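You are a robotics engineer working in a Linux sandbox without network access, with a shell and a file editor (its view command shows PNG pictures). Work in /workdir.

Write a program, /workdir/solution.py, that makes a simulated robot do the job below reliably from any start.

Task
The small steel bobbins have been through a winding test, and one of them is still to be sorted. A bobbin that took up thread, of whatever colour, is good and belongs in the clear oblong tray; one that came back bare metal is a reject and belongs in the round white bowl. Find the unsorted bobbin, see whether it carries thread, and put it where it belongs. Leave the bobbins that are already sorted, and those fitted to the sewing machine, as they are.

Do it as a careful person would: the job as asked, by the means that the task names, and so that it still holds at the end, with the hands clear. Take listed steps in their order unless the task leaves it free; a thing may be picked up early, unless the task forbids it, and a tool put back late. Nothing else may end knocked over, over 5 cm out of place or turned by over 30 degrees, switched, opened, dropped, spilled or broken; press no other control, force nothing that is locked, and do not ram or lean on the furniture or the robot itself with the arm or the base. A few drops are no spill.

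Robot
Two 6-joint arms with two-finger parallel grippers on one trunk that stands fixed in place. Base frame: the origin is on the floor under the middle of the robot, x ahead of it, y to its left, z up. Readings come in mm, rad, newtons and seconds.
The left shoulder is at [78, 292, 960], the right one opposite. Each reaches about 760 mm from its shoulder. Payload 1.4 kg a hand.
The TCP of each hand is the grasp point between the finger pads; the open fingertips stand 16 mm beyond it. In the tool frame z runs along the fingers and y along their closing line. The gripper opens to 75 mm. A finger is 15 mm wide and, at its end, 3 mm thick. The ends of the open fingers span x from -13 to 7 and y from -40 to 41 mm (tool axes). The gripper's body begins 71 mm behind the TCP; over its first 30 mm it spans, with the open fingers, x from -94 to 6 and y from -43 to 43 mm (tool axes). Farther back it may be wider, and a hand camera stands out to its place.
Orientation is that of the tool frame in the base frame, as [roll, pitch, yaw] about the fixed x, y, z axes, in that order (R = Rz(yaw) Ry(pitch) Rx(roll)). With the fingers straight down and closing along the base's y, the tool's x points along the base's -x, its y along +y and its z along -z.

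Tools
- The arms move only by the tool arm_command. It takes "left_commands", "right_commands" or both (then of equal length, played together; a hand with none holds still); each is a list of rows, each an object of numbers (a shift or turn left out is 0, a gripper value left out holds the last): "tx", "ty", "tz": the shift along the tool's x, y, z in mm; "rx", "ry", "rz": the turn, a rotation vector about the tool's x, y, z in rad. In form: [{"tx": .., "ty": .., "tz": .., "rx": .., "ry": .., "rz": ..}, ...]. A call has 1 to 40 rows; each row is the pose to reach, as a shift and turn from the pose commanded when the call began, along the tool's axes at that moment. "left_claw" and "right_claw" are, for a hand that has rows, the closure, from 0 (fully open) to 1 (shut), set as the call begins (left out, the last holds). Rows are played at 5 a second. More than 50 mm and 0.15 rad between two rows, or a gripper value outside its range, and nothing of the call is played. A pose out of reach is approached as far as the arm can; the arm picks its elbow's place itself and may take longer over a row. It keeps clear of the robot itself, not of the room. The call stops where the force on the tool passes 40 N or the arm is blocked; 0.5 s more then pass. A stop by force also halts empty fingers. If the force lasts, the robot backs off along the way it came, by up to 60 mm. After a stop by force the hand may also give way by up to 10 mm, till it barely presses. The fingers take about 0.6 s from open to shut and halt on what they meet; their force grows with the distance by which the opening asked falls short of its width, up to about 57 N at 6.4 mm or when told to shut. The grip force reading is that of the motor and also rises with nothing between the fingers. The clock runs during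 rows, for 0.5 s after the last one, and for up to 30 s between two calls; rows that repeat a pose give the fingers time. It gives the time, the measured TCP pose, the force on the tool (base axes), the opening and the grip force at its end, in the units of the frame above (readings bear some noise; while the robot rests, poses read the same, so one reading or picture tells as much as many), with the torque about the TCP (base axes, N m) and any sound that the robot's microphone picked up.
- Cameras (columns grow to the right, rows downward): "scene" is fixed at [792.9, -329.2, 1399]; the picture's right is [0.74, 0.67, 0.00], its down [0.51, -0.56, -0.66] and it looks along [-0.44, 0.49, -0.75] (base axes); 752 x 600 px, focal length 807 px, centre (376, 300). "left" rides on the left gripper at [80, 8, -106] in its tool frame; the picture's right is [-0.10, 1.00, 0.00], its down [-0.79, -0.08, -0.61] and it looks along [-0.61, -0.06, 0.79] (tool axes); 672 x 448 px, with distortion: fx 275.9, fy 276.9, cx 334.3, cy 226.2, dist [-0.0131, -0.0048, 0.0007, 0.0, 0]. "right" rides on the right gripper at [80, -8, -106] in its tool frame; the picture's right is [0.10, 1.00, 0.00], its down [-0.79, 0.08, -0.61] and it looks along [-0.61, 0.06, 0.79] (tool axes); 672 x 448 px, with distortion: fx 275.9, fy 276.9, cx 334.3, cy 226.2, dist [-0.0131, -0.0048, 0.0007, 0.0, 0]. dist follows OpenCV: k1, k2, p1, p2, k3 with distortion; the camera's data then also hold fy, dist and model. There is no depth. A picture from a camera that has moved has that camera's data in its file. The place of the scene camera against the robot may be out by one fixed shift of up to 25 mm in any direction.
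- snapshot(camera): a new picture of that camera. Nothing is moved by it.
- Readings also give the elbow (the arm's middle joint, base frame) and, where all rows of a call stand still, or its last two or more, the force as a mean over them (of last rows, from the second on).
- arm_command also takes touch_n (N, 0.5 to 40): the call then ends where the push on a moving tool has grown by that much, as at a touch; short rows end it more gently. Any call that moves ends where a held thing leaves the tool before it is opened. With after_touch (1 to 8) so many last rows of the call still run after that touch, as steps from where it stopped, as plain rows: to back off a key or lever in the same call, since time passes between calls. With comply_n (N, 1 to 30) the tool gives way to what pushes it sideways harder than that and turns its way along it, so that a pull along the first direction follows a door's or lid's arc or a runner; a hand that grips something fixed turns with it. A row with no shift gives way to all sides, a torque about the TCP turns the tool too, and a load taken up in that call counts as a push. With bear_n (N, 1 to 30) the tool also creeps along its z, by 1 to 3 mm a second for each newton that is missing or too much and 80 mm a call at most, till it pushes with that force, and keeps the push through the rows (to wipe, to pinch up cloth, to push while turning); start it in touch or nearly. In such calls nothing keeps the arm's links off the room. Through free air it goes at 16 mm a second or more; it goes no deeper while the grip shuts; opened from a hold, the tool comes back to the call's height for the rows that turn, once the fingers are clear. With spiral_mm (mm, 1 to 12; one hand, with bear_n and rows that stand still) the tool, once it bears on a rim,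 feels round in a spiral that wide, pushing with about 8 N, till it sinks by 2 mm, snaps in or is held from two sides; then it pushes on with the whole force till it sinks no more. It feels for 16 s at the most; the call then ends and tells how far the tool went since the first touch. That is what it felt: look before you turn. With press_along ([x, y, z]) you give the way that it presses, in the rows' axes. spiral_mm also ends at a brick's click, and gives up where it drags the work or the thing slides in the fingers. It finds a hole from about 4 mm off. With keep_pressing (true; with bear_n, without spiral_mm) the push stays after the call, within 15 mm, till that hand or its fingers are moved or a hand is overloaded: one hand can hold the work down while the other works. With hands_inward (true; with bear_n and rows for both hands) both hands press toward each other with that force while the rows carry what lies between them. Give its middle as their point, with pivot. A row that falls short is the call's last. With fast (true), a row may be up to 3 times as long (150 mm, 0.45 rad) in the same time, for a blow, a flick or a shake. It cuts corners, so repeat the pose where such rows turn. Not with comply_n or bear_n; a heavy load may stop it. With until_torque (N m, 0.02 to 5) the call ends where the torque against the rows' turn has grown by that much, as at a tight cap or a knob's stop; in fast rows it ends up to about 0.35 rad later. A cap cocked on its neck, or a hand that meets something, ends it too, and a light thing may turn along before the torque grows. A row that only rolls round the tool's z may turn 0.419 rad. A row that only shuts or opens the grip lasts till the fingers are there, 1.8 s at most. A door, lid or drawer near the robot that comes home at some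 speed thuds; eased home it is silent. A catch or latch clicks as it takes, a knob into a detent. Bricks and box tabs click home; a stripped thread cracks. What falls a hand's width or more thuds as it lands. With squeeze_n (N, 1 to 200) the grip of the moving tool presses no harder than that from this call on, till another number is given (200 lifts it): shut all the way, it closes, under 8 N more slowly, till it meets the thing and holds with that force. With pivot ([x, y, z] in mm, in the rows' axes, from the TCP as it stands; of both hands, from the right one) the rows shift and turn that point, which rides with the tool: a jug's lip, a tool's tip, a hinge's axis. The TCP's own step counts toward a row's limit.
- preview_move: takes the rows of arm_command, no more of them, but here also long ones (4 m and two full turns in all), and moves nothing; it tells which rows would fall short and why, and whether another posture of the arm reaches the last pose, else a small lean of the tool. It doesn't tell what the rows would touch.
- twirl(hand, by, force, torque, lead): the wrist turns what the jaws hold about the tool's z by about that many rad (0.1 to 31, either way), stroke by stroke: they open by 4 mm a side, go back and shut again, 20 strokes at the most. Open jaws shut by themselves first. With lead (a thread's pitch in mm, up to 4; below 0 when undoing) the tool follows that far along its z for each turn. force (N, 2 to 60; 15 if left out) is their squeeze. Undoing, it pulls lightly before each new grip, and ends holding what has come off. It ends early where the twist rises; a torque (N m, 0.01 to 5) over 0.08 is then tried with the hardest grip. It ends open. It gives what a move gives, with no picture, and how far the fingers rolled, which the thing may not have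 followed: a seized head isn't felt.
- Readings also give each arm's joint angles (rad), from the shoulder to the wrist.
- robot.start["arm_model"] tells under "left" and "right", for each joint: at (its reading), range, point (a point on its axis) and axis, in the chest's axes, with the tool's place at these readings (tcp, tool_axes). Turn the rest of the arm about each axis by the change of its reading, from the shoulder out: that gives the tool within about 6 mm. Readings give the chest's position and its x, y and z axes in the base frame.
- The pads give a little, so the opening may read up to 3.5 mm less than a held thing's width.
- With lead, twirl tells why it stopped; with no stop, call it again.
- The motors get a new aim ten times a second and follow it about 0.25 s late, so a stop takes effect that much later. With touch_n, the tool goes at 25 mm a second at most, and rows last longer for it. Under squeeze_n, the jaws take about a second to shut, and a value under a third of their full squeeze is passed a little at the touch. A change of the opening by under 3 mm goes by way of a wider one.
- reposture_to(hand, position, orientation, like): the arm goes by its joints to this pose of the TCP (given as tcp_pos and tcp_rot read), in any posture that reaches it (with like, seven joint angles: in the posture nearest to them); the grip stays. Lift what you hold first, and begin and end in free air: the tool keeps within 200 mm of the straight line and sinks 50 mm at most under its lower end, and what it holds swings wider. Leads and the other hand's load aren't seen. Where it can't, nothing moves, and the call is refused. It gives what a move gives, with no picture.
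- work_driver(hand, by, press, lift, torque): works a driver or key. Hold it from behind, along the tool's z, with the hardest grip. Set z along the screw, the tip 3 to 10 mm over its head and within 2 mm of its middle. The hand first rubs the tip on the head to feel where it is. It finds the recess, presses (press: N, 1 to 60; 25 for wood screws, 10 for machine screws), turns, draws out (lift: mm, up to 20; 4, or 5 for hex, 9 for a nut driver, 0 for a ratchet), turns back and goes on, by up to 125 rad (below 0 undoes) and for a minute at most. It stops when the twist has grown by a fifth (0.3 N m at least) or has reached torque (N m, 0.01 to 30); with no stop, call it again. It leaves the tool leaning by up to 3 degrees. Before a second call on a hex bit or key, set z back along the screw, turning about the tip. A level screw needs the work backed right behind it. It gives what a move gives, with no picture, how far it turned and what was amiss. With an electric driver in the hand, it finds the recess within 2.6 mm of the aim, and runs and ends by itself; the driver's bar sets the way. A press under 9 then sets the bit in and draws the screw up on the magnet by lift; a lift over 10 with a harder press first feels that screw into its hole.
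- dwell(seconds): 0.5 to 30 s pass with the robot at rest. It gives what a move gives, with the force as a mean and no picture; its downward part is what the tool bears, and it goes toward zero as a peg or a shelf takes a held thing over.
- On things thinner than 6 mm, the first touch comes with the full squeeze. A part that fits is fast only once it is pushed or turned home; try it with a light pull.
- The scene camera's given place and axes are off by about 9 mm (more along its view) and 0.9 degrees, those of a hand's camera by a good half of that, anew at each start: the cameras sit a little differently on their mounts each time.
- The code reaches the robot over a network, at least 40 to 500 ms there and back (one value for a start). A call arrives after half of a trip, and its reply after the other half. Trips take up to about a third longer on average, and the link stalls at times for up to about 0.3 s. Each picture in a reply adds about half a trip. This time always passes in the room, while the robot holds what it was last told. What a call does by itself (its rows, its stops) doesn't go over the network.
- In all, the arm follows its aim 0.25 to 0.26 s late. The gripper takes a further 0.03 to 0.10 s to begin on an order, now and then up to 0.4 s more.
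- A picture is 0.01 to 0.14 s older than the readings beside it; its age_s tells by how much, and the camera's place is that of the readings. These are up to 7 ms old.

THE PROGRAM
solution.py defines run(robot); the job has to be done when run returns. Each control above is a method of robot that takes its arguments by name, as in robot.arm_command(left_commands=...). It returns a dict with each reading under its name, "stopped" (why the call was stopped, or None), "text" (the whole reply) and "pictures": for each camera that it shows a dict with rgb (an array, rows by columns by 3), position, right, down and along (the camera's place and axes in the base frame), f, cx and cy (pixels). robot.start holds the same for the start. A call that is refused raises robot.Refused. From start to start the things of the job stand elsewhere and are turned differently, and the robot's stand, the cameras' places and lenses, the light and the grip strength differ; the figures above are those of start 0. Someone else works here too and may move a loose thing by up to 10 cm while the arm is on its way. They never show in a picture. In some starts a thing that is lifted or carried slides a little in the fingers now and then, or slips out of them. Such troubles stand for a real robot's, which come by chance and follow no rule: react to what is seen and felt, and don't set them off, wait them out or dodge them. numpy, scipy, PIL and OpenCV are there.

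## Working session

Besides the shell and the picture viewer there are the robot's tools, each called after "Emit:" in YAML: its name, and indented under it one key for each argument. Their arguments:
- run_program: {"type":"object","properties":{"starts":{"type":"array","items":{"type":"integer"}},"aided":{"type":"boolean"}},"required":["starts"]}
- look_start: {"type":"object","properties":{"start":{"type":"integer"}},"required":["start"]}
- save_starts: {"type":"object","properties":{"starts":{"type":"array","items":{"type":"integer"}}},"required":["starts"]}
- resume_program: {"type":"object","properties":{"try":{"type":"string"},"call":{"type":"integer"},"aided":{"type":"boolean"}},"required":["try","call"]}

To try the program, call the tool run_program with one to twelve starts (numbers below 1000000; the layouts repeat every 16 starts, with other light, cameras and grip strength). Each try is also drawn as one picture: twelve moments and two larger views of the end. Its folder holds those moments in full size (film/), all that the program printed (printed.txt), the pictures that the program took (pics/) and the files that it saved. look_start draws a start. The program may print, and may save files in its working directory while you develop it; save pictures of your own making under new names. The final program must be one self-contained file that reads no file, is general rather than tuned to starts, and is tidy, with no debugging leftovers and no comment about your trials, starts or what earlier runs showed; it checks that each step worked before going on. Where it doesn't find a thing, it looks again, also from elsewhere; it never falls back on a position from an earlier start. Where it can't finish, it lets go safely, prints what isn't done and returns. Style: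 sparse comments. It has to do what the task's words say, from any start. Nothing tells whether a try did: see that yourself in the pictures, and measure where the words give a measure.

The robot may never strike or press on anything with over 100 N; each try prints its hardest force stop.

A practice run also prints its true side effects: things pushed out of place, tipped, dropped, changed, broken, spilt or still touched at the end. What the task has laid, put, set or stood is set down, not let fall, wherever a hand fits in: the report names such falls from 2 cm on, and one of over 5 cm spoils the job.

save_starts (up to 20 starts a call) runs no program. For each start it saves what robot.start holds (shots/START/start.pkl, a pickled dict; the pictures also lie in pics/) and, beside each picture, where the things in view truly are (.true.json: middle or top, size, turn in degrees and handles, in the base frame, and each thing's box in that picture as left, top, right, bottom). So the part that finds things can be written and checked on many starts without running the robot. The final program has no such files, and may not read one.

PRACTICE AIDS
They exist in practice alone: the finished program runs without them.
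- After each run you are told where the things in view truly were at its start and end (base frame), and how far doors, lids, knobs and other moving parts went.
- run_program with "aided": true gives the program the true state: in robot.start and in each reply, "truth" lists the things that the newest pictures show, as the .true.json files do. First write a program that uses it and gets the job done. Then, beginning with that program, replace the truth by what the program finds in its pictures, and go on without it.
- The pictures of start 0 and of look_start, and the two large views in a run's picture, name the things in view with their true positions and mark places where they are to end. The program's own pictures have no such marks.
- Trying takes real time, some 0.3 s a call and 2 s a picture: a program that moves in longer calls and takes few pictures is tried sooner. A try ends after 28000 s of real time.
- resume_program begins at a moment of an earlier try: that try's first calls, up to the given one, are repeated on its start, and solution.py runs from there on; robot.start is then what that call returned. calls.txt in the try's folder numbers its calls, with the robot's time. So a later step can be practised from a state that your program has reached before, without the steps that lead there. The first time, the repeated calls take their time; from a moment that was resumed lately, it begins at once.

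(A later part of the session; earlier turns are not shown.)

```bash
cd /workdir && sed -n 1,420p sol.py
```

```text
"""Sorts the loose bobbin: a wound one into the clear tray, a bare one into the white bowl."""

import copy
import itertools

import cv2
import numpy as np
from numpy.lib.stride_tricks import sliding_window_view
from scipy.ndimage import gaussian_filter1d
from scipy.optimize import least_squares
from scipy.spatial.transform import Rotation

# Lengths are in mm, tilts in degrees.
UP = np.array([0.0, 0.0, 1.0])
TABLE_Z = 750.0
WORK_AREA = (230.0, 950.0, -480.0, 440.0)

BOBBIN_R, BOBBIN_H, FLANGE = 10.25, 11.4, 0.25
HUB_R, BORE_R, HOLES, HOLE_RING, HOLE_R = 3.45, 2.6, 7, 7.0, 2.15
THREAD_R, THREAD_RADII = 8.4, (6.5, 7.5, 8.4, 9.3)
FAINT_MATCH, FAIR_MATCH, GOOD_MATCH, LEAST_SCORE = 0.25, 0.45, 0.6, 0.75
FINE_GRAIN, COARSE_GRAIN = 0.62, 2.2
WIDE_RANGES, CLOSE_RANGES = (0.82, 0.88, 0.94, 1.0, 1.06, 1.13, 1.2), (0.96, 1.0, 1.04)

ARM_FOOT = {"left": np.array([60.0, 300.0]), "right": np.array([60.0, -300.0])}
SHOULDER_Z, SHOULDER_OUT, WRIST_LINK = 960.0, 20.0, 74.0
JOINT_PLAY = np.array([3.0, 13.0, 0.0, 8.0, 6.0, 5.0, 4.0]) / 1000
EASY_STRETCH, FULL_STRETCH = 494.0, 505.0
LEAST_TILT, EASY_TILT, MOST_TILT = 22.0, 36.0, 46.0
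ROW_KEYS = ("tx", "ty", "tz", "rx", "ry", "rz")

# Points in tool axes: the wrist's middle, the lowest corner of the fingers, a held bobbin's middle.
WRIST, TIP, HELD = np.array([-44.0, 0, -166.0]), np.array([7.0, 0, 16.0]), np.array([2.5, 0, 14.0])
WIDE, NARROW, LOOSE, LEAST_HELD, SQUEEZE = 75.0, 42.0, 27.0, 5.0, 20.0
TIP_HEIGHT, CARRY = 2.0, 60.0
RELAY_COST, ROUNDS = 35.0, 12

# Places to look from, for the left hand: x, y, height over the table, tilt.
LOOKOUTS = ((400, 200, 190, 15), (400, 20, 190, 15), (500, 0, 150, 28), (490, 200, 190, 45))


def unit(v):
    return v / np.linalg.norm(v, axis=-1, keepdims=True)


def across(axis):
    a = unit(np.cross(axis, [1.0, 0, 0] if abs(axis[0]) < 0.8 else [0, 1.0, 0]))
    return a, np.cross(axis, a)


def flat_dist(a, b):
    return float(np.hypot(a[0] - b[0], a[1] - b[1]))


def area_around(point, radius):
    return point[0] - radius, point[0] + radius, point[1] - radius, point[1] + radius


def blur(image, sigma):
    return cv2.GaussianBlur(image, (0, 0), sigma)


def ring_kernel(inner, outer):
    r = np.hypot(*np.mgrid[-int(outer):int(outer) + 1, -int(outer):int(outer) + 1])
    k = ((r >= inner) & (r <= outer)).astype(np.float32)
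    return k / k.sum()


def peaks(score, least, spacing, most):
    score, found = score.copy(), []
    while len(found) < most and score.max() > least:
        i, j = np.unravel_index(score.argmax(), score.shape)
        found.append((i, j))
        cv2.circle(score, (int(j), int(i)), int(spacing), -1e3, -1)
    return found


class View:
    """A picture and its camera, in the base frame as the robot reads it."""

    def __init__(self, pic, hand=None):
        self.hand = hand
        self.rgb = np.asarray(pic["rgb"], np.float32)
        self.grey = self.rgb.mean(2)
        self.pos = np.array(pic["position"], float)
        self.axes = np.array([pic["right"], pic["down"], pic["along"]], float)
        self.f = np.array([pic["f"], pic.get("fy", pic["f"])], float)
        self.c = np.array([pic["cx"], pic["cy"]], float)
        self.dist = np.array(pic.get("dist", np.zeros(5)), float)
        self.free = np.ones(self.grey.shape, np.float32)
        self.table = self._table_colour()

    def _table_colour(self):
        _, colours, seen = self.from_above(TABLE_Z, 6.0)
        shades = colours[seen] if seen.sum() > 50 else self.rgb.reshape(-1, 3)
        grey = shades.mean(1)
        return np.median(shades[grey >= np.percentile(grey, 60)], 0) + 1

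    def _bend(self, xy):
        k1, k2, p1, p2, k3 = self.dist
        x, y = xy[..., 0], xy[..., 1]
        r2 = np.minimum(x * x + y * y, 3.0)
        g = r2 * (k1 + r2 * (k2 + r2 * k3))
        return np.stack([x * g + 2 * p1 * x * y + p2 * (r2 + 2 * x * x),
                         y * g + p1 * (r2 + 2 * y * y) + 2 * p2 * x * y], -1)

    def scale(self, p):
        """Pixels per millimetre at p."""
        return self.f[0] / max((p - self.pos) @ self.axes[2], 30.0)

    def pixel(self, p):
        q = (p - self.pos) @ self.axes.T
        xy = np.clip(q[..., :2] / np.maximum(q[..., 2:], 1e-3), -3, 3)
        return (xy + self._bend(xy)) * self.f + self.c

    def ray(self, uv):
        xy = seen = (np.asarray(uv, float) - self.c) / self.f
        for _ in range(4):
            xy = seen - self._bend(xy)
        return unit(np.concatenate([xy, np.ones_like(xy[..., :1])], -1) @ self.axes)

    def sample(self, image, uv):
        uv = uv.astype(np.float32)
        return cv2.remap(image, uv[..., 0], uv[..., 1], cv2.INTER_LINEAR)

    def from_above(self, z, step, area=WORK_AREA):
        """The level z as a map: its points, their colours, and which of them are in view."""
        x, y = np.meshgrid(np.arange(area[0], area[1], step), np.arange(area[2], area[3], step),
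                           indexing="ij")
        points = np.dstack([x, y, np.full_like(x, z)])
        uv = self.pixel(points)
        return points, self.sample(self.rgb, uv), self.sample(self.free, uv) > 0.99


def range_ratio(view, point, z):
    return (view.pos[2] - point[2]) / max(view.pos[2] - z, 1.0)


def on_level(view, point, z):
    """Where the line of sight through the point meets the level z."""
    return view.pos + (point - view.pos) / max(range_ratio(view, point, z), 0.1)


def like_table(colours, table):
    ratio = colours / table
    return (ratio.mean(-1) > 0.45) & (np.ptp(ratio, axis=-1) < 0.16 * ratio.mean(-1))


def edge_tensor(colours, sigma):
    """The edges of a map: two parts that tell their direction, and their power."""
    gx, gy = np.gradient(blur(np.log(colours + 20), sigma), axis=(0, 1))
    return [g.mean(2) for g in (gx * gx - gy * gy, 2 * gx * gy, gx * gx + gy * gy)]


def small_things(view, step=1.5):
    """Bobbin-sized spots with edges that run every way, as (merit, point); clutter lowers the merit."""
    points, colours, seen = view.from_above(TABLE_Z + BOBBIN_H / 2, step)
    tensor = edge_tensor(colours, 0.7)
    gain = cv2.erode(seen.astype(np.uint8), np.ones((5, 5))) / (tensor[2] + 0.006)
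    even, odd, power = [cv2.filter2D(g * gain, -1, ring_kernel(0, 12 / step)) for g in tensor]
    detail = power - np.hypot(even, odd)
    clutter = cv2.filter2D(detail, -1, ring_kernel(30 / step, 45 / step))
    table = (like_table(colours, view.table) | ~seen).astype(np.float32)
    score = (detail - 2.5 * clutter) * cv2.filter2D(table, -1, ring_kernel(20 / step, 45 / step)) * seen
    found = []
    for k in peaks(score, 0.2, 28 / step, 5):
        spot = points[k]
        for _ in range(4):
            weight = detail ** 2 * (np.linalg.norm(points - spot, axis=2) < 22) + 1e-12
            spot = np.tensordot(weight, points, 2) / weight.sum()
        found.append((float(min(score[k], 0.6) - 3 * clutter[k]), spot))
    return found


def bobbin_layers(rays, eye, centre, axis, spin, core, soft):
    """How much of each ray meets the near flange, the core's side, the far flange, core end, bore and rims."""
    frame = np.array([*across(axis), axis])
    o, d = (frame @ (eye - centre)).tolist(), rays @ frame.T.astype(np.float32)
    side = 1.0 if o[2] >= 0 else -1.0
    height, foot = side * o[2], o[0] + 1j * o[1]
    dz = side * d[..., 2]
    slope = (d[..., 0] + 1j * d[..., 1]) / np.where(np.abs(dz) < 1e-4, 1e-4, dz)
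    nearest = height - (foot * slope.conj()).real / np.maximum(np.abs(slope) ** 2, 1e-9)

    def at(h):
        return foot + slope * (h - height)

    def within(radius, low, high):
        return radius - np.abs(at(np.clip(nearest, low, high)))

    def cover(depth):
        return np.clip(0.5 + depth / soft, 0, 1)

    def flange(h):
        p, pitch = at(h) * complex(np.exp(-1j * spin)), 2 * np.pi / HOLES
        hole = np.abs(p - HOLE_RING * np.exp(1j * pitch * np.round(np.angle(p) / pitch)))
        return cover(np.minimum(within(BOBBIN_R, h - FLANGE, h + FLANGE), hole - HOLE_R))

    h = BOBBIN_H / 2 - FLANGE
    near, body, far = flange(h), cover(within(core, -h, h)), flange(-h)
    bore, end = [cover(radius - np.abs(at(h))) for radius in (BORE_R, core)]
    rim_near, rim_far = [cover(np.abs(at(k)) - BOBBIN_R + 0.5) for k in (h, -h)]
    far = far * (1 - near) * (1 - body)
    return np.dstack([near * (1 - bore - rim_near), (1 - near) * (body - end), far * (1 - rim_far),
                      (1 - near) * end, near * bore, near * rim_near + far * rim_far]).astype(np.float32)


def best_fit(fits):
    return max(fits, key=lambda fit: fit.match)


class BobbinFit:
    """Lays a drawn bobbin over the picture; the colours of its parts are left free."""

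    def __init__(self, view, centre, axis=UP, core=HUB_R):
        self.view, self.core = view, core
        self.centre, self.axis, self.spin = np.array(centre, float), np.array(axis, float), 0.0
        self.match = 0.0

    def _window(self, step, reach, fine=1):
        """Points of a square around the centre that faces the camera."""
        half = int(reach / step)
        ticks = ((np.arange((2 * half + 1) * fine) + 0.5) / fine - 0.5 - half) * step
        a, b = across(unit(self.centre - self.view.pos))
        return self.centre + ticks[:, None, None] * a + ticks[None, :, None] * b

    def _cut(self, least_step, reach=16.0):
        view = self.view
        self.grain = 1 / view.scale(self.centre)
        self.step = max(least_step, 0.8 * self.grain)
        uv = view.pixel(self._window(self.step, reach))
        self.rays = unit(self._window(self.step, reach, 2) - view.pos).astype(np.float32)
        x, y = np.meshgrid(*[np.linspace(-1, 1, len(uv), dtype=np.float32)] * 2)
        self.weight = view.sample(view.free, uv) * (x * x + y * y < 1.1)
        self.out, self.slopes = np.hypot(x, y), [x, y] if self.grain < FINE_GRAIN else []
        order = 4 if self.slopes else 1
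        self.shading = np.dstack([x ** i * y ** j for i in range(order + 1) for j in range(order + 1 - i)])
        self.patch = self._flat(view.sample(view.rgb, uv))

    def _flat(self, image):
        return (image * self.weight[..., None]).reshape(self.weight.size, -1).astype(float)

    def _basis(self, centre, axis, spin, core=None):
        layers = bobbin_layers(self.rays, self.view.pos, centre, axis, spin, core or self.core,
                               0.6 * self.step)
        layers = cv2.resize(layers, self.weight.shape, interpolation=cv2.INTER_AREA)
        layers = blur(layers, 0.65 * self.grain / self.step)
        solid = layers.sum(2)
        halo = blur(solid, 1.1 * self.grain / self.step) - solid
        sheen = [layers[..., k] * slope for k in range(3) for slope in self.slopes]
        ground = np.dstack([np.exp(-2.5 * self.out ** 2), self.shading]) * (1 - solid[..., None])
        return self._flat(np.dstack([layers, halo, *sheen, ground]))

    def _misfit(self, basis):
        colours = np.linalg.solve(basis.T @ basis + 1e-3 * np.eye(basis.shape[1]), basis.T @ self.patch)
        return (basis @ colours - self.patch).ravel()

    def search(self, ranges, axes, slack):
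        """The best fit among all shifts within the slack, at each range, axis and turn."""
        view = self.view
        self._cut(0.9)
        if self.weight.mean() < 0.3:
            return self
        n = len(self.weight)
        points = self._window(self.step, 16.0 + slack)
        uv = view.pixel(points)
        wide, free = view.sample(view.rgb, uv), view.sample(view.free, uv) > 0.99
        wide[~free] = np.median(wide[free], 0)
        shifted = sliding_window_view(wide, (n, n), (0, 1)) * self.weight
        count = len(shifted)
        shifted = shifted.reshape(-1, n * n).astype(float)
        smooth = np.linalg.qr(self._flat(self.shading))[0]
        shifted -= shifted @ smooth @ smooth.T
        poses, gains = list(itertools.product(ranges, axes, np.arange(5) * 2 * np.pi / HOLES / 5)), []
        for scale, axis, spin in poses:
            basis = self._basis(view.pos + scale * (self.centre - view.pos), axis, spin)[:, :-smooth.shape[1]]
            parts = np.linalg.qr(basis - smooth @ (smooth.T @ basis))[0]
            gains.append(np.square(shifted @ parts).reshape(count, count, -1).sum(2))
        gains, fits = np.array(gains), [self]
        for i, j in peaks(gains.max(0), 0.0, max(2, 3 / self.step), 6):
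            fit = copy.copy(self)
            scale, fit.axis, fit.spin = poses[gains[:, i, j].argmax()]
            fit.centre = view.pos + scale * (points[i + n // 2, j + n // 2] - view.pos)
            fit._cut(0.9)
            fits.append(fit._judge())
        return best_fit(fits)

    def _detail(self, basis):
        """The fine detail that this basis leaves unexplained."""
        image, w = self._misfit(basis).reshape(*self.weight.shape, 3), np.dstack([self.weight] * 3)
        sigma = max(2.5, 1.5 * self.grain) / self.step
        return np.square(image - w * blur(image, sigma) / (blur(w, sigma) + 1e-6)).sum()

    def _judge(self):
        """Sets match: how much better the drawing explains the detail than a plain lump would."""
        lump = self._basis(self.centre, self.axis, self.spin, BOBBIN_R)
        plain = self._detail(np.column_stack([lump[:, :6].sum(1), lump[:, 6:]]))
        self.misfit = self._detail(self._basis(self.centre, self.axis, self.spin))
        self.match = float((plain - self.misfit) / (plain + 3e-4 * np.square(self.patch).sum() + 1.0))
        return self

    def pair_flanges(self):
        """Refines the fit, and tries it a flange higher and lower, as a real flange fits either drawn one."""
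        self.refine()._cut(0.7, 27.0)
        centres = self.centre + np.outer([0, 1, -1], (BOBBIN_H - 2 * FLANGE) * self.axis)
        best = np.argmin([self._detail(self._basis(c, self.axis, self.spin)) for c in centres])
        self.centre = centres[best]
        return self.refine()

    def refine(self, lean=0.08):
        self._cut(0.5)
        sight = self.centre - self.view.pos
        shifts = np.array([*np.array(across(unit(sight))) * self.grain, 0.04 * sight])
        tilts = 0.06 * np.array(across(self.axis))
        stiff = np.array([0.02, 0.02, 0.15, 0.06 / lean, 0.06 / lean, 0.05]) ** 2

        def pose(x):
            return self.centre + x[:3] @ shifts, unit(self.axis + x[3:5] @ tilts), self.spin + 0.1 * x[5]

        def error(x):
            return self._misfit(self._basis(*pose(x)))

        x = np.zeros(6)
        now = error(x)
        for _ in range(10):
            slopes = np.array([error(x + e) - now for e in 0.1 * np.eye(6)]) / 0.1
            prior = stiff * (now @ now) / 60 + 1e-6
            step = -np.linalg.solve(slopes @ slopes.T + np.diag(prior), slopes @ now + prior * x)
            step /= max(1.0, np.abs(step).max() / 2)
            new = error(x + step)
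            if new @ new + prior @ (x + step) ** 2 >= now @ now + prior @ x ** 2:
                break
            x, now = x + step, new
            if np.abs(step).max() < 0.04:
                break
        self.centre, self.axis, self.spin = pose(x)
        return self._judge()


def examine(view, point, axis=UP, ranges=WIDE_RANGES, slack=7.0):
    """The best drawing of a bare or wound bobbin near the point."""
    fits = []
    for core in (HUB_R, THREAD_R):
        fit = BobbinFit(view, point, axis, core).search(ranges, [axis], slack)
        fits.append(fit.pair_flanges() if fit.match > 0.15 else fit)
        if fit.match > GOOD_MATCH:
            break
    return best_fit(fits)


def examine_on_rims(view, point, ranges=(0.85, 0.93, 1.0), slack=7.0):
    axes = [np.array([np.cos(a), np.sin(a), 0.0]) for a in np.arange(12) * np.pi / 12]
    fit = best_fit(BobbinFit(view, point, core=core).search(ranges, axes, slack) for core in (HUB_R, THREAD_R))
    return fit.refine(0.2) if fit.match > 0.1 else fit


def thread_evidence(fit):
    """Above 0 where a body of thread between the flanges explains the picture better than a hub."""
    misfits = []
    for core in (HUB_R, *THREAD_RADII):
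        other = copy.copy(fit)
        other.core = core
        misfits.append(other.refine().misfit)
    return float(np.log(misfits[0] / min(misfits[1:])))


def foot_depth(axis):
    """How far a bobbin with this axis reaches below its middle."""
    return BOBBIN_H / 2 * abs(axis[2]) + BOBBIN_R * np.hypot(axis[0], axis[1]) * (abs(axis[2]) < 0.9)


def clear_table(view, point, radius):
    """Whether the picture shows nothing but table around the point."""
    _, colours, seen = view.from_above(point[2], 2.0, area_around(point, radius))
    if seen.mean() < 0.5:
        return False
    shade = blur(np.log(colours + 20), 1.0)
    rough = np.abs(np.gradient(shade, axis=(0, 1))).max((0, 3)) > 0.03
    inner = cv2.erode(seen.astype(np.uint8), np.ones((7, 7))) > 0
    return like_table(colours, view.table)[seen].mean() > 0.98 and (rough & inner).sum() < 10


def rounded_outline(radius, half_length, half_width):
    ring = radius * np.exp(2j * np.pi * np.arange(120) / 120)
    return np.clip(ring.real, -half_length, half_length) + 1j * np.clip(ring.imag, -half_width, half_width)


def normals(outline):
    along = np.roll(outline, -1) - np.roll(outline, 1)
    return -1j * along / (np.abs(along) + 1e-9)


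def spread(spots, centre, axis, heading):
    """Points of a vessel's rim plane, from spots given as along + 1j * across."""
    along = unit(np.cross([-np.sin(heading), np.cos(heading), 0.0], axis))
    return centre + np.multiply.outer(spots.real, along) + np.multiply.outer(spots.imag, np.cross(axis, along))


class Vessel:
    """The bowl or the tray: where its rim was last seen, and the place in it for the bobbin."""

    floor_height = 4.0

    def __init__(self):
        self.centre, self.axis, self.heading, self.place, self.seen_by = None, UP, 0.0, 0j, None

    def floor(self):
        rim = spread(self.place, self.centre, self.axis, self.heading)
        return rim - (self.height - self.floor_height) * self.axis

    def _guesses(self, view, area):
        """Likely outlines in the map of the rim's level, as (centre, heading, size, outline, strength)."""
        step = self.map_step
        points, colours, seen = view.from_above(TABLE_Z + self.height, step / 2, area)
        points, seen = points[::2, ::2], cv2.erode(seen.astype(np.uint8), np.ones((7, 7)))[::2, ::2] > 0
        even, odd, power = [blur(g, 1.0)[::2, ::2] for g in edge_tensor(colours, 1.0)]
        even, odd = [g / (power + 5e-5) * seen for g in (even, odd)]
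        shapes = [(heading, size, size * (self.outline.real + 1j * wider * self.outline.imag))
                  for heading, size, wider in itertools.product(self.headings, self.sizes, self.widenings)]
        best, which = np.zeros(seen.shape), np.zeros(seen.shape, int)
```

```bash
cd /workdir && sed -n 420,800p sol.py
```

```text
        best, which = np.zeros(seen.shape), np.zeros(seen.shape, int)
        for k, (heading, _, outline) in enumerate(shapes):
            band = (outline / step + np.outer([-0.65, 0, 0.65], normals(outline))) * np.exp(1j * heading)
            half = int(np.abs(band).max()) + 1
            kernel = np.zeros((2 * half + 1,) * 2, complex)
            np.add.at(kernel, tuple(np.round(part).astype(int) + half for part in (band.real, band.imag)),
                      (normals(outline) * np.exp(1j * heading)) ** 2 / band.size)
            score = (cv2.filter2D(even, -1, kernel.real.copy(), borderType=0)
                     + cv2.filter2D(odd, -1, kernel.imag.copy(), borderType=0))
            which[score > best] = k
            best = np.maximum(best, score)
        return [(points[k], *shapes[which[k]], best[k]) for k in peaks(best, 0.2, 40 / step, 4)]

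    def _fit(self, view, guess, heading, size, outline):
        """Fits the rim to the edges near a guess: its pose, and the shares of it found and in view."""
        shade = blur(np.log(view.grey + 20), 0.7)

        def pose(x):
            return guess + x[:3], unit(UP + [x[3], x[4], 0]), heading + x[5]

        def drawn(x):
            return view.pixel(spread(self.outline, *pose(x)))

        x = np.r_[(guess - view.pos) * (1 / size - 1), 0, 0, 0]
        uv, limits = view.pixel(spread(outline, guess, UP, heading)), np.repeat([np.inf, 0.2], 3)
        for reach in (6.0, 4.0, 3.0, 2.5):
            scale, out = view.scale(pose(x)[0]), normals(uv @ [1, 1j])
            out = np.column_stack([out.real, out.imag])
            offsets = np.arange(-1, 1.001, 0.05) * max(reach * scale, 3.0)
            probes = uv[:, None] + out[:, None] * offsets[:, None]
            usable = view.sample(view.free, probes).min(1) > 0.99
            edges = np.abs(np.gradient(view.sample(shade, probes), offsets, axis=1))
            edges = gaussian_filter1d(edges, 1.0, axis=0, mode="wrap")
            found = offsets[edges.argmax(1)]
            good = usable & (edges.max(1) > 0.008) & (np.abs(found) < offsets[-2])
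            if good.sum() < 30:
                return pose(x), 0.0, 0.0
            marks = uv + out * found[:, None]

            def gaps(x):
                miss = np.sum((drawn(x) - marks) * out, 1)[good]
                return np.r_[miss / max(0.6 * scale, 0.6), x / [25, 25, 25, 0.03, 0.03, 0.1]]

            fit = least_squares(gaps, x, bounds=(-limits, limits), loss="soft_l1", x_scale=np.repeat([1, 0.02], 3))
            x, uv = fit.x, drawn(fit.x)
        return pose(x), (np.abs(fit.fun[:-6]) < 2).sum() / len(uv), usable.mean()

    def _colours(self, view, pose, sizes):
        uv = view.pixel(spread(np.outer(sizes, self.outline), *pose))
        return view.sample(view.rgb, uv)[view.sample(view.free, uv) > 0.99]

    def find(self, view, near=None):
        """Tells whether the picture shows the vessel on the table, and takes its place from there."""
        best, best_score = None, self.least_score
        for *guess, strength in self._guesses(view, WORK_AREA if near is None else area_around(near, 210)):
            pose, share, shown = self._fit(view, *guess)
            if share < 0.35 or shown < 0.5 or not 0.75 < range_ratio(view, pose[0], TABLE_Z + self.height) < 1.35:
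                continue
            inside, around = self._colours(view, pose, (0.3, 0.5, 0.7)), self._colours(view, pose, (1.3, 1.55))
            if len(inside) < 30 or len(around) < 30 or like_table(around, view.table).mean() < 0.45:
                continue
            r, g, b = np.percentile(inside, self.floor_rank, 0) / view.table
            score = (strength + share) / shown ** 0.5 - 2 * max(0.72 - g, 0)
            if self.warmth[0] < r / b < self.warmth[1] and 0.475 < g / (r + b) < 0.535 and score > best_score:
                best, best_score = pose, score
        if best is not None:
            self.centre, self.axis, heading = best
            self.heading = heading + np.pi * np.round((self.heading - heading) / np.pi)
            self.seen_by = view.hand if np.linalg.norm(self.centre - view.pos) < 360 else None
        return best is not None

    def covers(self, point):
        spot = (point - self.centre) @ [1, 1j, 0] * np.exp(-1j * self.heading)
        return bool((((spot - self.outline) / normals(self.outline)).real < 0).all())


class Bowl(Vessel):
    name, height, radius, hover, most_tilt = "bowl", 41.0, 49.0, 44.0, MOST_TILT
    outline = rounded_outline(radius, radius, radius)
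    map_step, headings, sizes, widenings = 2.0, (0.0,), (0.88, 0.94, 1.0, 1.06, 1.12), (1.0,)
    least_score, floor_rank, warmth = 1.1, 50, (0.95, 1.28)

    def blank_out(self, view):
        """Leaves the bowl's opening out of what is fitted in this view."""
        if self.find(view, self.centre):
            rim = view.pixel(spread(self.outline, self.centre, self.axis, 0.0))
            opening = cv2.fillConvexPoly(np.zeros_like(view.free), np.round(rim).astype(np.int32), 1)
            view.free[blur(opening, 1.0 + 1.5 * view.scale(self.centre)) > 0.08] = 0

    def gap(self, balls, table):
        """The least distance from these balls (x, y, z, radius) to the bowl."""
        out = np.hypot(*(balls[:, :2] - self.centre[:2]).T) - self.radius - 1
        over = balls[:, 2] - table - self.height
        return (np.hypot(np.maximum(out, 0), np.maximum(over, 0)) - balls[:, 3]).min()


class Tray(Vessel):
    name, height, hover, most_tilt = "tray", 10.0, 70.0, 66.0
    outline = rounded_outline(73.5, 66.5, 35.0)
    map_step, headings = 3.0, np.arange(24) * np.pi / 24
    sizes, widenings = (0.8, 0.87, 0.93, 1.0, 1.07, 1.15), (0.86, 1.0, 1.15)
    least_score, floor_rank, warmth = 1.3, 85, (0.88, 1.16)

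    def choose_place(self, view):
        """Picks the emptiest place along the tray's middle; tells whether a bobbin has room there."""
        spots = np.add.outer(np.arange(-60.0, 61), 1j * np.arange(-14.0, 15))
        uv = view.pixel(spread(spots, self.centre - 3 * self.axis, self.axis, self.heading))
        shade = blur(np.log(view.sample(view.rgb, uv) + 20), 1.0)
        rough = np.abs(np.gradient(shade, axis=0)).max(2) > 0.025
        taken = (rough | (view.sample(view.free, uv) < 0.99)).mean(1)
        taken = np.convolve(taken, np.ones(27) / 27, "valid")
        self.place = complex(np.mean(np.flatnonzero(taken <= taken.min() + 1e-3)) - len(taken) // 2)
        return taken[int(self.place.real) + len(taken) // 2] < 0.08


def fingertip_pixel(view, expected):
    """The end of the dark finger that points up the picture near the expected pixel."""
    corner = np.round(expected) - 30
    fine = np.dstack(np.meshgrid(*[np.arange(0, 64, 0.25)] * 2)) + corner
    grey = view.sample(view.grey, fine)
    dark, light = np.percentile(grey[-60:], 8), np.median(grey)
    if light < 1.6 * dark + 10:
        return None
    labels = cv2.connectedComponents((grey < 0.55 * dark + 0.45 * light).astype(np.uint8))[1]
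    finger = labels == labels[-1, grey[-1].argmin()]
    rows = np.flatnonzero(finger.any(1))
    if not 8 < rows[0] < 220 or finger[rows[0]:rows[0] + 16].sum(1).max() > 48:
        return None
    end = slice(rows[0] + 4, rows[0] + 12)
    return np.array([fine[end][finger[end]][:, 0].mean(), fine[rows[0], 0, 1]])


def fingertip_offset(view, tcp, rot, opening):
    """How far the hand's camera sits from its given place, judged by the two fingertips."""
    tips = tcp + (TIP + np.outer([-1, 1], [0, opening / 2 + 1.9, 0])) @ rot.T
    seen = [fingertip_pixel(view, view.pixel(tip)) for tip in tips]
    if any(uv is None for uv in seen):
        return None
    fit = least_squares(lambda x: (view.pixel(tips - rot @ x) - seen).ravel(), np.zeros(3))
    return fit.x if np.abs(fit.fun).max() < 1.5 and np.abs(fit.x).max() < 22 else None


def hide_gripper(view, tcp, rot, opening):
    finger = np.array([(7, -1, 18), (7, 5, 18), (-8, -1, 18), (-92, -1, -50), (3, 37, -58), (-92, 70, -63)])
    finger = finger + [0, opening / 2, 0]
    body = np.array([(3, 52, -63), (3, -52, -63), (-150, 130, -63), (-150, -130, -63)])
    for part in (finger, finger * [1, -1, 1], body):
        cv2.fillConvexPoly(view.free, cv2.convexHull(np.round(view.pixel(tcp + part @ rot.T)).astype(np.int32)), 0)


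def stance(side, point, tilt, yaw=0.0, roll=0.0):
    """Tool axes with the fingers leaning away from the arm's foot."""
    heading = np.degrees(np.arctan2(*(point[:2] - ARM_FOOT[side])[::-1])) + yaw
    lean = Rotation.from_euler("ZY", [heading, -tilt], degrees=True).as_matrix()
    return lean @ np.diag([-1.0, 1.0, -1.0]) @ Rotation.from_euler("z", roll, degrees=True).as_matrix()


def stretch(side, tcp, rot):
    """The distance that upper arm and forearm have to span."""
    wrist = tcp + rot @ WRIST
    out = np.r_[unit(wrist[:2] - ARM_FOOT[side]), 0.0]
    along = unit((rot[:, 2] @ out) * out + rot[2, 2] * UP)
    return np.linalg.norm(wrist - WRIST_LINK * along - np.r_[ARM_FOOT[side], SHOULDER_Z] - SHOULDER_OUT * out)


def hand_balls(tcp, rot, opening):
    """Balls (x, y, z, radius) that cover the fingers, the body and, last, the camera."""
    g = opening / 2
    half = [(2, g + 1, 11, 5), (-4, g + 3, -3, 10), (-6, g + 7, -22, 13), (-28, g + 7, -22, 11),
            (-5, g + 15, -46, 15), (-45, g + 15, -48, 15), (-84, g + 12, -52, 13), (-5, 35, -78, 14),
            (-84, 35, -78, 14)]
    balls = np.array(half + [(x, -y, z, r) for x, y, z, r in half] + [(30, 0, -120, 16), (86, 0, -112, 24)])
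    return np.c_[tcp + balls[:, :3] @ rot.T, balls[:, 3]]


def ahead_of(rot):
    return unit(np.cross(rot[:, 1], UP))


def grasp_tcp(centre, axis, rot):
    """The TCP that puts the pads round this bobbin."""
    return centre - 3.0 * ahead_of(rot) + (TIP_HEIGHT - foot_depth(axis)) * UP - rot @ TIP


def plan_grasp(side, centre, axis, bowl, liked_tilt, tried):
    """The easiest (cost, axes) with which this hand gets at the bobbin, unlike those tried, or None."""
    plans, table = [], centre[2] - foot_depth(axis)
    for tilt, yaw in itertools.product(np.arange(5.0, MOST_TILT + 1), range(-60, 61, 15)):
        rot = stance(side, centre, tilt, yaw)
        tcp = grasp_tcp(centre, axis, rot)
        span, balls = stretch(side, tcp, rot), hand_balls(tcp, rot, NARROW)
        gap = bowl.gap(balls, table)
        if span > FULL_STRETCH or gap < 3:
            continue
        hidden = bowl.gap(np.c_[np.linspace(balls[-1, :3], centre, 12), np.full(12, 8)], table) < 0
        cost = (abs(tilt - liked_tilt) + 0.3 * abs(yaw) + 3 * max(tilt - EASY_TILT, 0)
                + 1.5 * max(span - EASY_STRETCH, 0) + 2 * max(25 - gap, 0) + 25 * hidden)
        cost += 30 * sum(np.trace(rot.T @ other) > 2.88 for other in tried)
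        if abs(axis[2]) < 0.7:
            skew = np.degrees(np.arcsin(min(abs(rot[:, 1] @ axis), 1.0)))
            cost += 1.5 * min(skew + 4, 90 - skew)
        plans.append((cost, rot))
    return min(plans, key=lambda plan: plan[0], default=None)


def plan_release(side, point, middle=None, least_tilt=LEAST_TILT):
    """The most upright (tilt, axes) that reaches the point.

    Far out the hand rolls its camera off the table, to the side from which it faces the given middle.
    """
    foot = np.r_[ARM_FOOT[side], 0.0]
    turn = 1.0 if middle is None else np.copysign(1.0, np.cross(middle - foot, point - foot)[2])
    for tilt in np.arange(max(least_tilt, LEAST_TILT), 90):
        rot = stance(side, point, tilt, roll=turn * tilt * (tilt > MOST_TILT))
        limit = EASY_STRETCH if tilt < MOST_TILT else FULL_STRETCH - 3
        if all(stretch(side, np.r_[point[:2], TABLE_Z + h] - rot @ HELD, rot) < limit for h in (10, 70)):
            break
    return tilt, rot


def twist(start, end):
    """The shift and turn, in base axes, from one (position, axes) to another."""
    return np.r_[end[0] - start[0], Rotation.from_matrix(end[1] @ start[1].T).as_rotvec()]


def twisted(pose, way):
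    return pose[0] + way[:3], Rotation.from_rotvec(way[3:]).as_matrix() @ pose[1]


class Setback(Exception):
    """A step did not work; the job goes on from a fresh look."""


class Hopeless(Exception):
    """The job cannot be finished."""


class Arm:
    def __init__(self, robot, side):
        self.robot, self.side = robot, side
        self.camera_offsets, self.load = [], None
        self._read(robot.start)
        self.command, self.attitude = (self.pos, self.rot), self.rot
        self.look(robot.start["pictures"][side])

    def _read(self, reply):
        self.pos = np.array(reply[self.side + "_tcp_pos"], float)
        self.rot = Rotation.from_euler("xyz", reply[self.side + "_tcp_rot"]).as_matrix()
        self.joints = np.array(reply[self.side + "_joint angles"], float)
        self.opening = float(reply[self.side + "_opening"])

    def _jacobian(self):
        model = self.robot.start["arm_model"][self.side]
        turn, shift, lines = np.eye(3), np.zeros(3), []
        for point, axis, angle in zip(model["point"], np.array(model["axis"]), self.joints - model["at"]):
            lines.append((turn @ point + shift, turn @ axis))
            step = Rotation.from_rotvec(angle * axis).as_matrix()
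            turn, shift = turn @ step, shift + turn @ (point - step @ point)
        tcp = turn @ model["tcp"] + shift
        return np.array([np.r_[np.cross(axis, tcp - point), axis] for point, axis in lines]).T

    def _lead(self, way):
        """How far the command has to run ahead, as each joint trails it by its play."""
        jacobian = self._jacobian()
        turns = np.linalg.lstsq(jacobian, way, rcond=None)[0]
        return jacobian @ (JOINT_PLAY * np.clip(turns / 0.003, -1, 1))

    def _play(self, rows, opening, options):
        options[self.side + "_commands"] = [dict(zip(ROW_KEYS, row.tolist())) for row in rows]
        if opening is not None:
            options[self.side + "_claw"] = 1 - opening / WIDE
        try:
            reply = self.robot.arm_command(**options)
        except self.robot.Refused as refusal:
            self.command = self.pos, self.rot
            raise Setback(f"a move was refused ({refusal})") from refusal
        self._read(reply)
        return reply

    def move(self, pos, rot=None, stride=30.0, opening=None, may_touch=False):
        """Goes in a straight line; tells whether it got there."""
        self.attitude = self.attitude if rot is None else rot
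        start, goal = (self.pos, self.rot), (np.array(pos, float), self.attitude)
        way = twist(start, goal)
        count = np.clip(np.ceil(max(np.linalg.norm(way[:3]) / stride, np.linalg.norm(way[3:]) / 0.08)), 1, 34)
        t = np.linspace(0, 1, int(count) + 1)
        shares = np.r_[t - 0.45 * np.sin(2 * np.pi * t) / (2 * np.pi), 1.0]
        path = [twisted(start, step) for step in np.outer(shares, way) + self._lead(way)]
        rows = [(twist(self.command, pose).reshape(2, 3) @ self.command[1]).ravel() for pose in path]
        reply = self._play(rows, opening, {})
        miss = twist(goal, (self.pos, self.rot))
        arrived = not reply["stopped"] and "out of reach" not in reply["text"] and np.linalg.norm(miss[:3]) < 30
        # A miss in free air is put down to the command, so that the next move makes up for it.
        self.command = twisted(path[-1], 0.5 * miss * (not may_touch)) if arrived else (self.pos, self.rot)
        if self.load is not None and self.opening < LEAST_HELD:
            self.load = None
            raise Setback("the bobbin slipped out")
        return arrived

    def go(self, pos, rot=None, **options):
        if not self.move(pos, rot, **options):
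            raise Setback(f"the {self.side} hand did not get there")

    def settle(self, pos, within, tries=3):
        for _ in range(tries):
            self.go(pos, stride=15.0)
            if np.linalg.norm(pos - self.pos) < within:
                break

    def grip(self, opening):
        """Works the fingers until they are there or have halted."""
        order = opening
        for _ in range(3):
            before = self.opening
            self._play(np.zeros((2, 6)), order, {"squeeze_n": SQUEEZE})
            if abs(self.opening - opening) < 2 or abs(self.opening - before) < 1:
                break
            order = None

    def within_reach(self, tcp, rot, limit=FULL_STRETCH):
        inward = np.r_[unit(ARM_FOOT[self.side] - tcp[:2]), 0.0]
        steps = (tcp + k * inward for k in range(0, 300, 3))
        return next((p for p in steps if stretch(self.side, p, rot) < limit), tcp)

    def rise(self, height):
        """Goes straight up till the TCP is about that high over the table."""
        if self.pos[2] < TABLE_Z + height - 10:
            self.move(self.within_reach(np.r_[self.pos[:2], TABLE_Z + height], self.attitude), stride=14.0)

    def park(self):
        target = np.r_[ARM_FOOT[self.side] * [1, 1.2] + [210, 0], 970.0]
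        if np.linalg.norm(self.pos - target) > 40:
            self.rise(130)
            self.move(target, stance(self.side, target, 5))

    def tilt(self):
        return np.degrees(np.arccos(-self.attitude[2, 2]))

    def look(self, pic=None):
        view = View(pic or self.robot.snapshot(camera=self.side)["pictures"][self.side], self.side)
        if self.opening > WIDE - 5:
            offset = fingertip_offset(view, self.pos, self.rot, self.opening)
            if offset is not None:
                self.camera_offsets.append(offset)
        if self.camera_offsets:
            view.pos = view.pos + self.rot @ np.median(self.camera_offsets, 0)
        hide_gripper(view, self.pos, self.rot, self.opening)
        return view

    def over(self, floor, rot, height=0.0):
        """The TCP with which the held bobbin is that high above the point."""
        centre, axis = self.load
        return floor + (foot_depth(rot @ axis) + height) * UP - rot @ centre

    def set_down(self, floor):
        """Lowers the held bobbin until the floor takes it, lets go, and tells where its middle is."""
        self.settle(self.over(floor, self.attitude, 8.0), within=3.0, tries=2)
        goal, stalls = self.over(floor, self.attitude), 0
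        for _ in range(12):
            before, beside = self.pos[2], np.clip(self.pos[:2], goal[:2] - 3, goal[:2] + 3)
            self.go(np.r_[beside, before - 3.5 - 1.5 * stalls], may_touch=True)
            stalls = stalls + 1 if before - self.pos[2] < 1.0 else 0
            height = self.pos[2] - goal[2]
            if stalls > (height > 2.0) + (height > 6.0) or height < -18:
                break
        if height > 15:
            raise Setback("something is in the way below the hand")
        centre, self.load = self.pos + self.rot @ self.load[0], None
        self.grip(LOOSE)
        if self.opening < LOOSE - 4:
            raise Setback("the fingers did not open")
        self.rise(self.pos[2] - TABLE_Z + 70)
        return centre


class Job:
    def __init__(self, robot):
        self.robot = robot
        self.arms = [Arm(robot, side) for side in ARM_FOOT]
        self.bowl, self.tray, self.goal = Bowl(), Tray(), None
        self.last_seen, self.origin, self.placed = None, None, None
```

```bash
cd /workdir && sed -n 800,1116p sol.py
```

```text
        self.last_seen, self.origin, self.placed = None, None, None
        self.doubted, self.tried, self.searched_twice = [], [], False

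    def scene(self):
        return View(self.robot.snapshot(camera="scene")["pictures"]["scene"])

    def other(self, arm):
        return next(a for a in self.arms if a is not arm)

    def lookouts(self, arms=None):
        """Ever more pictures of the table: from the fixed camera with the arms aside, then from the hands."""
        for arm in self.arms:
            arm.park()
        yield self.scene()
        for arm in arms or self.arms:
            for x, y, height, tilt in LOOKOUTS:
                point = np.array([x, y * np.sign(ARM_FOOT[arm.side][1]), TABLE_Z + height])
                arm.move(point, stance(arm.side, point, tilt))
                yield arm.look()
            arm.park()

    def seek(self, vessel, views, arms=None):
        if not any(vessel.find(view) for view in itertools.chain(views, self.lookouts(arms))):
            raise Hopeless(f"the {vessel.name} was not found")

    def loose_bobbin(self, view):
        """The likeliest bobbin in the picture that stands alone on the table, or None."""
        self.bowl.blank_out(view)
        best, best_score = None, LEAST_SCORE
        for merit, point in small_things(view):
            merit -= 0.25 * sum(flat_dist(point, p) < 25 for p in self.doubted)
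            merit -= 0.25 * (self.last_seen is None or flat_dist(point, self.last_seen) > 140)
            if (merit + 0.9 < best_score or view.scale(point) * COARSE_GRAIN < 1
                    or min(flat_dist(point, foot) for foot in ARM_FOOT.values()) > 760):
                continue
            for search, upright, handicap in ((examine, 1.0, 0.0), (examine_on_rims, 0.0, 0.15)):
                fit = search(view, point)
                score = merit + fit.match - handicap
                if (fit.match > FAIR_MATCH and 0.85 < range_ratio(view, fit.centre, point[2]) < 1.2
                        and abs(np.arcsin(fit.axis[2]) - np.arcsin(upright)) < 0.17 and score > best_score):
                    best, best_score = fit, score
                if merit + 0.7 < best_score or (best is fit and fit.match > GOOD_MATCH):
                    break
        return best

    def seek_bobbin(self, views):
        for view in views:
            fit = self.loose_bobbin(view)
            if fit:
                return on_level(view, fit.centre, TABLE_Z + foot_depth(fit.axis)), fit.axis
        return None

    def reaches(self, arm, vessel):
        """Whether this is the hand to set the bobbin down in the vessel."""
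        own, others = [plan_release(a.side, vessel.floor())[0] for a in (arm, self.other(arm))]
        return own <= EASY_TILT + 3 or own <= min(others, vessel.most_tilt)

    def choose(self, centre, axis):
        """The arm and tool axes for the grasp, if possible of a hand that also reaches the vessel."""
        vessel, options = self.goal or self.bowl, []
        tried = [rot for point, rot in self.tried if flat_dist(point, centre) < 25]
        for arm in self.arms:
            direct, tilt = self.reaches(arm, vessel), plan_release(arm.side, vessel.floor())[0]
            liked_tilt = min(tilt, EASY_TILT) if direct else LEAST_TILT
            plan = plan_grasp(arm.side, centre, axis, self.bowl, liked_tilt, tried)
            if plan:
                options.append((plan[0] + (0.3 * tilt if direct else RELAY_COST), arm, plan[1]))
        if not options:
            raise Setback("no hand gets at the bobbin")
        return min(options, key=lambda option: option[0])[1:]

    def survey(self, arm, vessel, height=70.0):
        """A picture from above the vessel that shows it, or None."""
        rot = stance(arm.side, vessel.floor(), LEAST_TILT)
        self.other(arm).park()
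        arm.rise(100)
        above = np.r_[vessel.floor()[:2], TABLE_Z + self.bowl.height + height]
        arm.go(arm.within_reach(above, rot, EASY_STRETCH), rot, opening=WIDE if arm.load is None else None)
        view = arm.look()
        return view if vessel.find(view, vessel.centre) else None

    def home_in(self, centre, axis):
        """Brings a hand above the bobbin, and follows it if it has been moved."""
        for _ in range(5):
            arm, rot = self.choose(centre, axis)
            self.other(arm).park()
            arm.rise(100)
            above = grasp_tcp(centre, axis, rot) + 105 * rot[:, 2] / rot[2, 2]
            arm.go(arm.within_reach(above, rot), rot, opening=WIDE)
            self.last_seen = was = centre
            fit = self.loose_bobbin(arm.look())
            if fit is None:
                raise Setback("no bobbin under the hand")
            centre, axis = fit.centre, fit.axis
            if self.bowl.seen_by != arm.side and flat_dist(self.bowl.centre, centre) < 230:
                self.bowl.seen_by = arm.side
                self.survey(arm, self.bowl)
                continue
            best, rot = self.choose(centre, axis)
            if best is arm and flat_dist(was, centre) < 45:
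                return arm, rot, fit
        raise Setback("the bobbin does not stay put")

    def track(self, arm, last):
        view = arm.look()
        if flat_dist(last.centre, self.bowl.centre) < 110:
            self.bowl.blank_out(view)
        fit = examine(view, last.centre, last.axis, CLOSE_RANGES, 9.0)
        if fit.match < max(FAINT_MATCH, np.linalg.norm(fit.centre - last.centre) / 28):
            raise Setback("the bobbin is no longer where it was")
        return fit

    def approach(self, centre, axis):
        """Lowers an open hand to just above the bobbin; gives the arm and two close looks."""
        try:
            arm, rot, fit = self.home_in(centre, axis)
        except Setback:
            self.doubted.append(centre)
            raise
        self.tried.append((fit.centre, rot))
        arm.go(grasp_tcp(fit.centre, fit.axis, rot) + 55 * UP, rot)
        upper = self.track(arm, fit)
        arm.grip(NARROW)
        arm.settle(grasp_tcp(upper.centre, upper.axis, arm.attitude) + 20 * UP, within=4.0)
        return arm, [upper, self.track(arm, upper)]

    def judge(self, arm, fits):
        """Settles where the bobbin belongs; tells whether the hand may go on to grasp it."""
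        evidence = sum(map(thread_evidence, fits))
        vessel = None if abs(evidence) < 0.3 else self.tray if evidence > 0 else self.bowl
        if self.origin is not None:
            if vessel not in (None, self.goal):
                self.doubted += [fits[-1].centre] * 3
                raise Setback("that is another bobbin")
        elif vessel is None:
            raise Setback("it is not plain whether the bobbin carries thread")
        elif vessel is self.bowl:
            self.goal = vessel
        elif self.goal is not vessel:
            arm.rise(120)
            self.prepare_tray(fits[-1].centre)
            return False
        return True

    def prepare_tray(self, bobbin):
        self.seek(self.tray, [self.scene()])
        arm = min(self.arms, key=lambda a: flat_dist(ARM_FOOT[a.side], self.tray.centre))
        view = self.survey(arm, self.tray, 90) or self.survey(arm, self.tray, 140)
        if view is None or not self.tray.choose_place(view):
            raise Setback("no free place shows in the tray")
        if self.tray.covers(bobbin):
            self.doubted += [bobbin] * 3
            raise Setback("that bobbin is sorted already")
        if not self.reaches(arm, self.tray):
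            raise Hopeless("the bobbin carries thread, but the tray is out of reach")
        self.goal = self.tray

    def grasp(self, arm, fit):
        for slack in (2.5, 2.5, 3.0, 4.0):
            arm.go(grasp_tcp(fit.centre, fit.axis, arm.attitude), stride=8.0)
            fit = self.track(arm, fit)
            miss = grasp_tcp(fit.centre, fit.axis, arm.rot) - arm.pos
            if max(abs(miss @ ahead_of(arm.rot)), abs(miss @ arm.rot[:, 1]) / 2, -miss[2]) < slack:
                break
            if miss[2] > 0:
                arm.go(arm.pos + miss + 8 * UP)
        else:
            raise Setback("the fingers do not come round the bobbin")
        self.origin = fit.centre - foot_depth(fit.axis) * UP
        load = (fit.centre - arm.pos) @ arm.rot * [1, 0, 1], fit.axis @ arm.rot
        arm.grip(0.0)
        if not LEAST_HELD < arm.opening < 2 * BOBBIN_R + 4:
            raise Setback("the fingers missed the bobbin")
        arm.load, self.tried = load, []
        arm.go(arm.within_reach(arm.over(self.origin, arm.attitude, CARRY), arm.attitude), stride=12.0)

    def relay(self, arm):
        """Sets the bobbin down on a free spot between the arms, for the other hand to take."""
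        bowl = self.bowl.centre
        spots = [np.array([x, y, self.origin[2]]) for x in (460, 490, 520) for y in range(-60, 91, 30)]
        spots = [s for s in spots if flat_dist(s, bowl) > 125]
        spots.sort(key=lambda s: flat_dist(s, arm.pos) + 3 * max(170 - flat_dist(s, bowl), 0) + 3 * abs(s[1]))
        least_tilt = arm.tilt() - 8
        for spot in spots[:6]:
            rot = plan_release(arm.side, spot, least_tilt=least_tilt)[1]
            arm.go(arm.over(spot, rot, CARRY), rot, stride=20.0)
            view = arm.look()
            self.bowl.find(view, self.bowl.centre)
            room = self.bowl.gap(hand_balls(arm.over(spot, rot), rot, NARROW), spot[2]) > 15
            if room and clear_table(view, spot, 28):
                arm.set_down(spot)
                return
        raise Setback("no free spot between the arms")

    def deliver(self, arm):
        """Sets the bobbin down in its vessel; tells whether this hand reached it."""
        vessel, least_tilt, close = self.goal, arm.tilt() - 8, False
        for _ in range(8):
            if not self.reaches(arm, vessel):
                if not self.reaches(self.other(arm), vessel):
                    raise Hopeless(f"the {vessel.name} is out of reach")
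                return False
            floor = vessel.floor()
            rot = plan_release(arm.side, floor, vessel.centre, least_tilt)[1]
            if close:
                arm.go(arm.over(floor, rot, vessel.hover), rot, stride=20.0)
            else:
                arm.rise(CARRY + 15)
                arm.go(arm.over(np.r_[floor[:2], self.origin[2]], rot, CARRY), rot, stride=20.0)
            seen = vessel.find(arm.look(), vessel.centre)
            if not seen and not self.survey(arm, vessel):
                self.seek(vessel, [self.scene()], [arm])
                close = False
                continue
            shift = flat_dist(floor, vessel.floor())
            if close and shift < 10:
                if not seen:
                    arm.go(arm.over(vessel.floor(), rot, vessel.hover), rot, stride=20.0)
                if vessel is self.tray and self.bowl.gap(hand_balls(arm.pos, rot, LOOSE), floor[2] + 40) < 5:
                    raise Hopeless("the bowl bars the way to the tray")
                self.placed = arm.set_down(vessel.floor())
                return True
            close = shift < 40
        raise Setback(f"the {vessel.name} does not stay put")

    def arrived(self, arm):
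        """Looks into the vessel for the bobbin: where it was let go, then all over its floor."""
        vessel, point, self.placed = self.goal, self.placed, None
        if point is not None:
            view = arm.look()
            fit = examine(view, point, UP, CLOSE_RANGES, 15.0)
            if fit.match > FAINT_MATCH and vessel.find(view, vessel.centre) and vessel.covers(fit.centre):
                return True
        if not self.reaches(arm, vessel):
            arm = self.other(arm)
        for height in (60, 90, 45):
            view = self.survey(arm, vessel, height)
            if view:
                point = vessel.floor() + BOBBIN_H / 2 * vessel.axis
                if (examine(view, point, vessel.axis, CLOSE_RANGES, 22.0).match > FAIR_MATCH
                        or examine_on_rims(view, point + 5 * UP, (1.0,), 22.0).match > GOOD_MATCH):
                    return True
        return False

    def attempt(self, views):
        """One pass from looking to letting go; tells whether the bobbin is where it belongs."""
        bobbin = self.seek_bobbin(views)
        if bobbin is None and self.origin is not None and self.arrived(self.lowest()):
            return True
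        bobbin = bobbin or self.seek_bobbin(self.lookouts())
        if bobbin is None:
            if not self.doubted or self.searched_twice:
                raise Hopeless("the unsorted bobbin was not found")
            self.doubted, self.searched_twice = [], True
            return False
        arm, fits = self.approach(*bobbin)
        if not self.judge(arm, fits):
            return False
        self.grasp(arm, fits[-1])
        if self.deliver(arm):
            return self.arrived(arm)
        self.relay(arm)
        return False

    def lowest(self):
        return min(self.arms, key=lambda a: a.pos[2])

    def fresh_views(self):
        arm = self.lowest()
        arm.rise(120)
        yield arm.look()
        yield self.scene()

    def let_go(self):
        """Puts a held bobbin back where it was taken from, and lifts the open hands off the table."""
        for arm in self.arms:
            for _ in range(3):
                try:
                    if arm.load is not None:
                        rot = plan_release(arm.side, self.origin)[1]
                        arm.rise(CARRY + 15)
                        arm.go(arm.over(self.origin, rot, CARRY), rot, stride=20.0)
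                        arm.set_down(self.origin)
                    if arm.opening < LOOSE - 3:
                        arm.grip(LOOSE)
                    arm.rise(120)
                    break
                except Setback as setback:
                    print("While letting go:", setback)

    def work(self):
        views = [View(self.robot.start["pictures"]["scene"])]
        self.seek(self.bowl, views)
        for _ in range(ROUNDS):
            try:
                if self.attempt(views):
                    return
            except Setback as setback:
                print("Looking again:", setback)
                self.let_go()
            views = self.fresh_views()
        raise Hopeless("the bobbin could not be put away")


def run(robot):
    job = Job(robot)
    try:
        job.work()
        print(f"Done: the bobbin is in the {job.goal.name}.")
    except (Hopeless, Setback) as problem:
        print("Not done:", problem)
        job.let_go()
    for arm in job.arms:
        try:
            arm.park()
        except Setback as setback:
            print(f"The {arm.side} hand is not parked:", setback)
```

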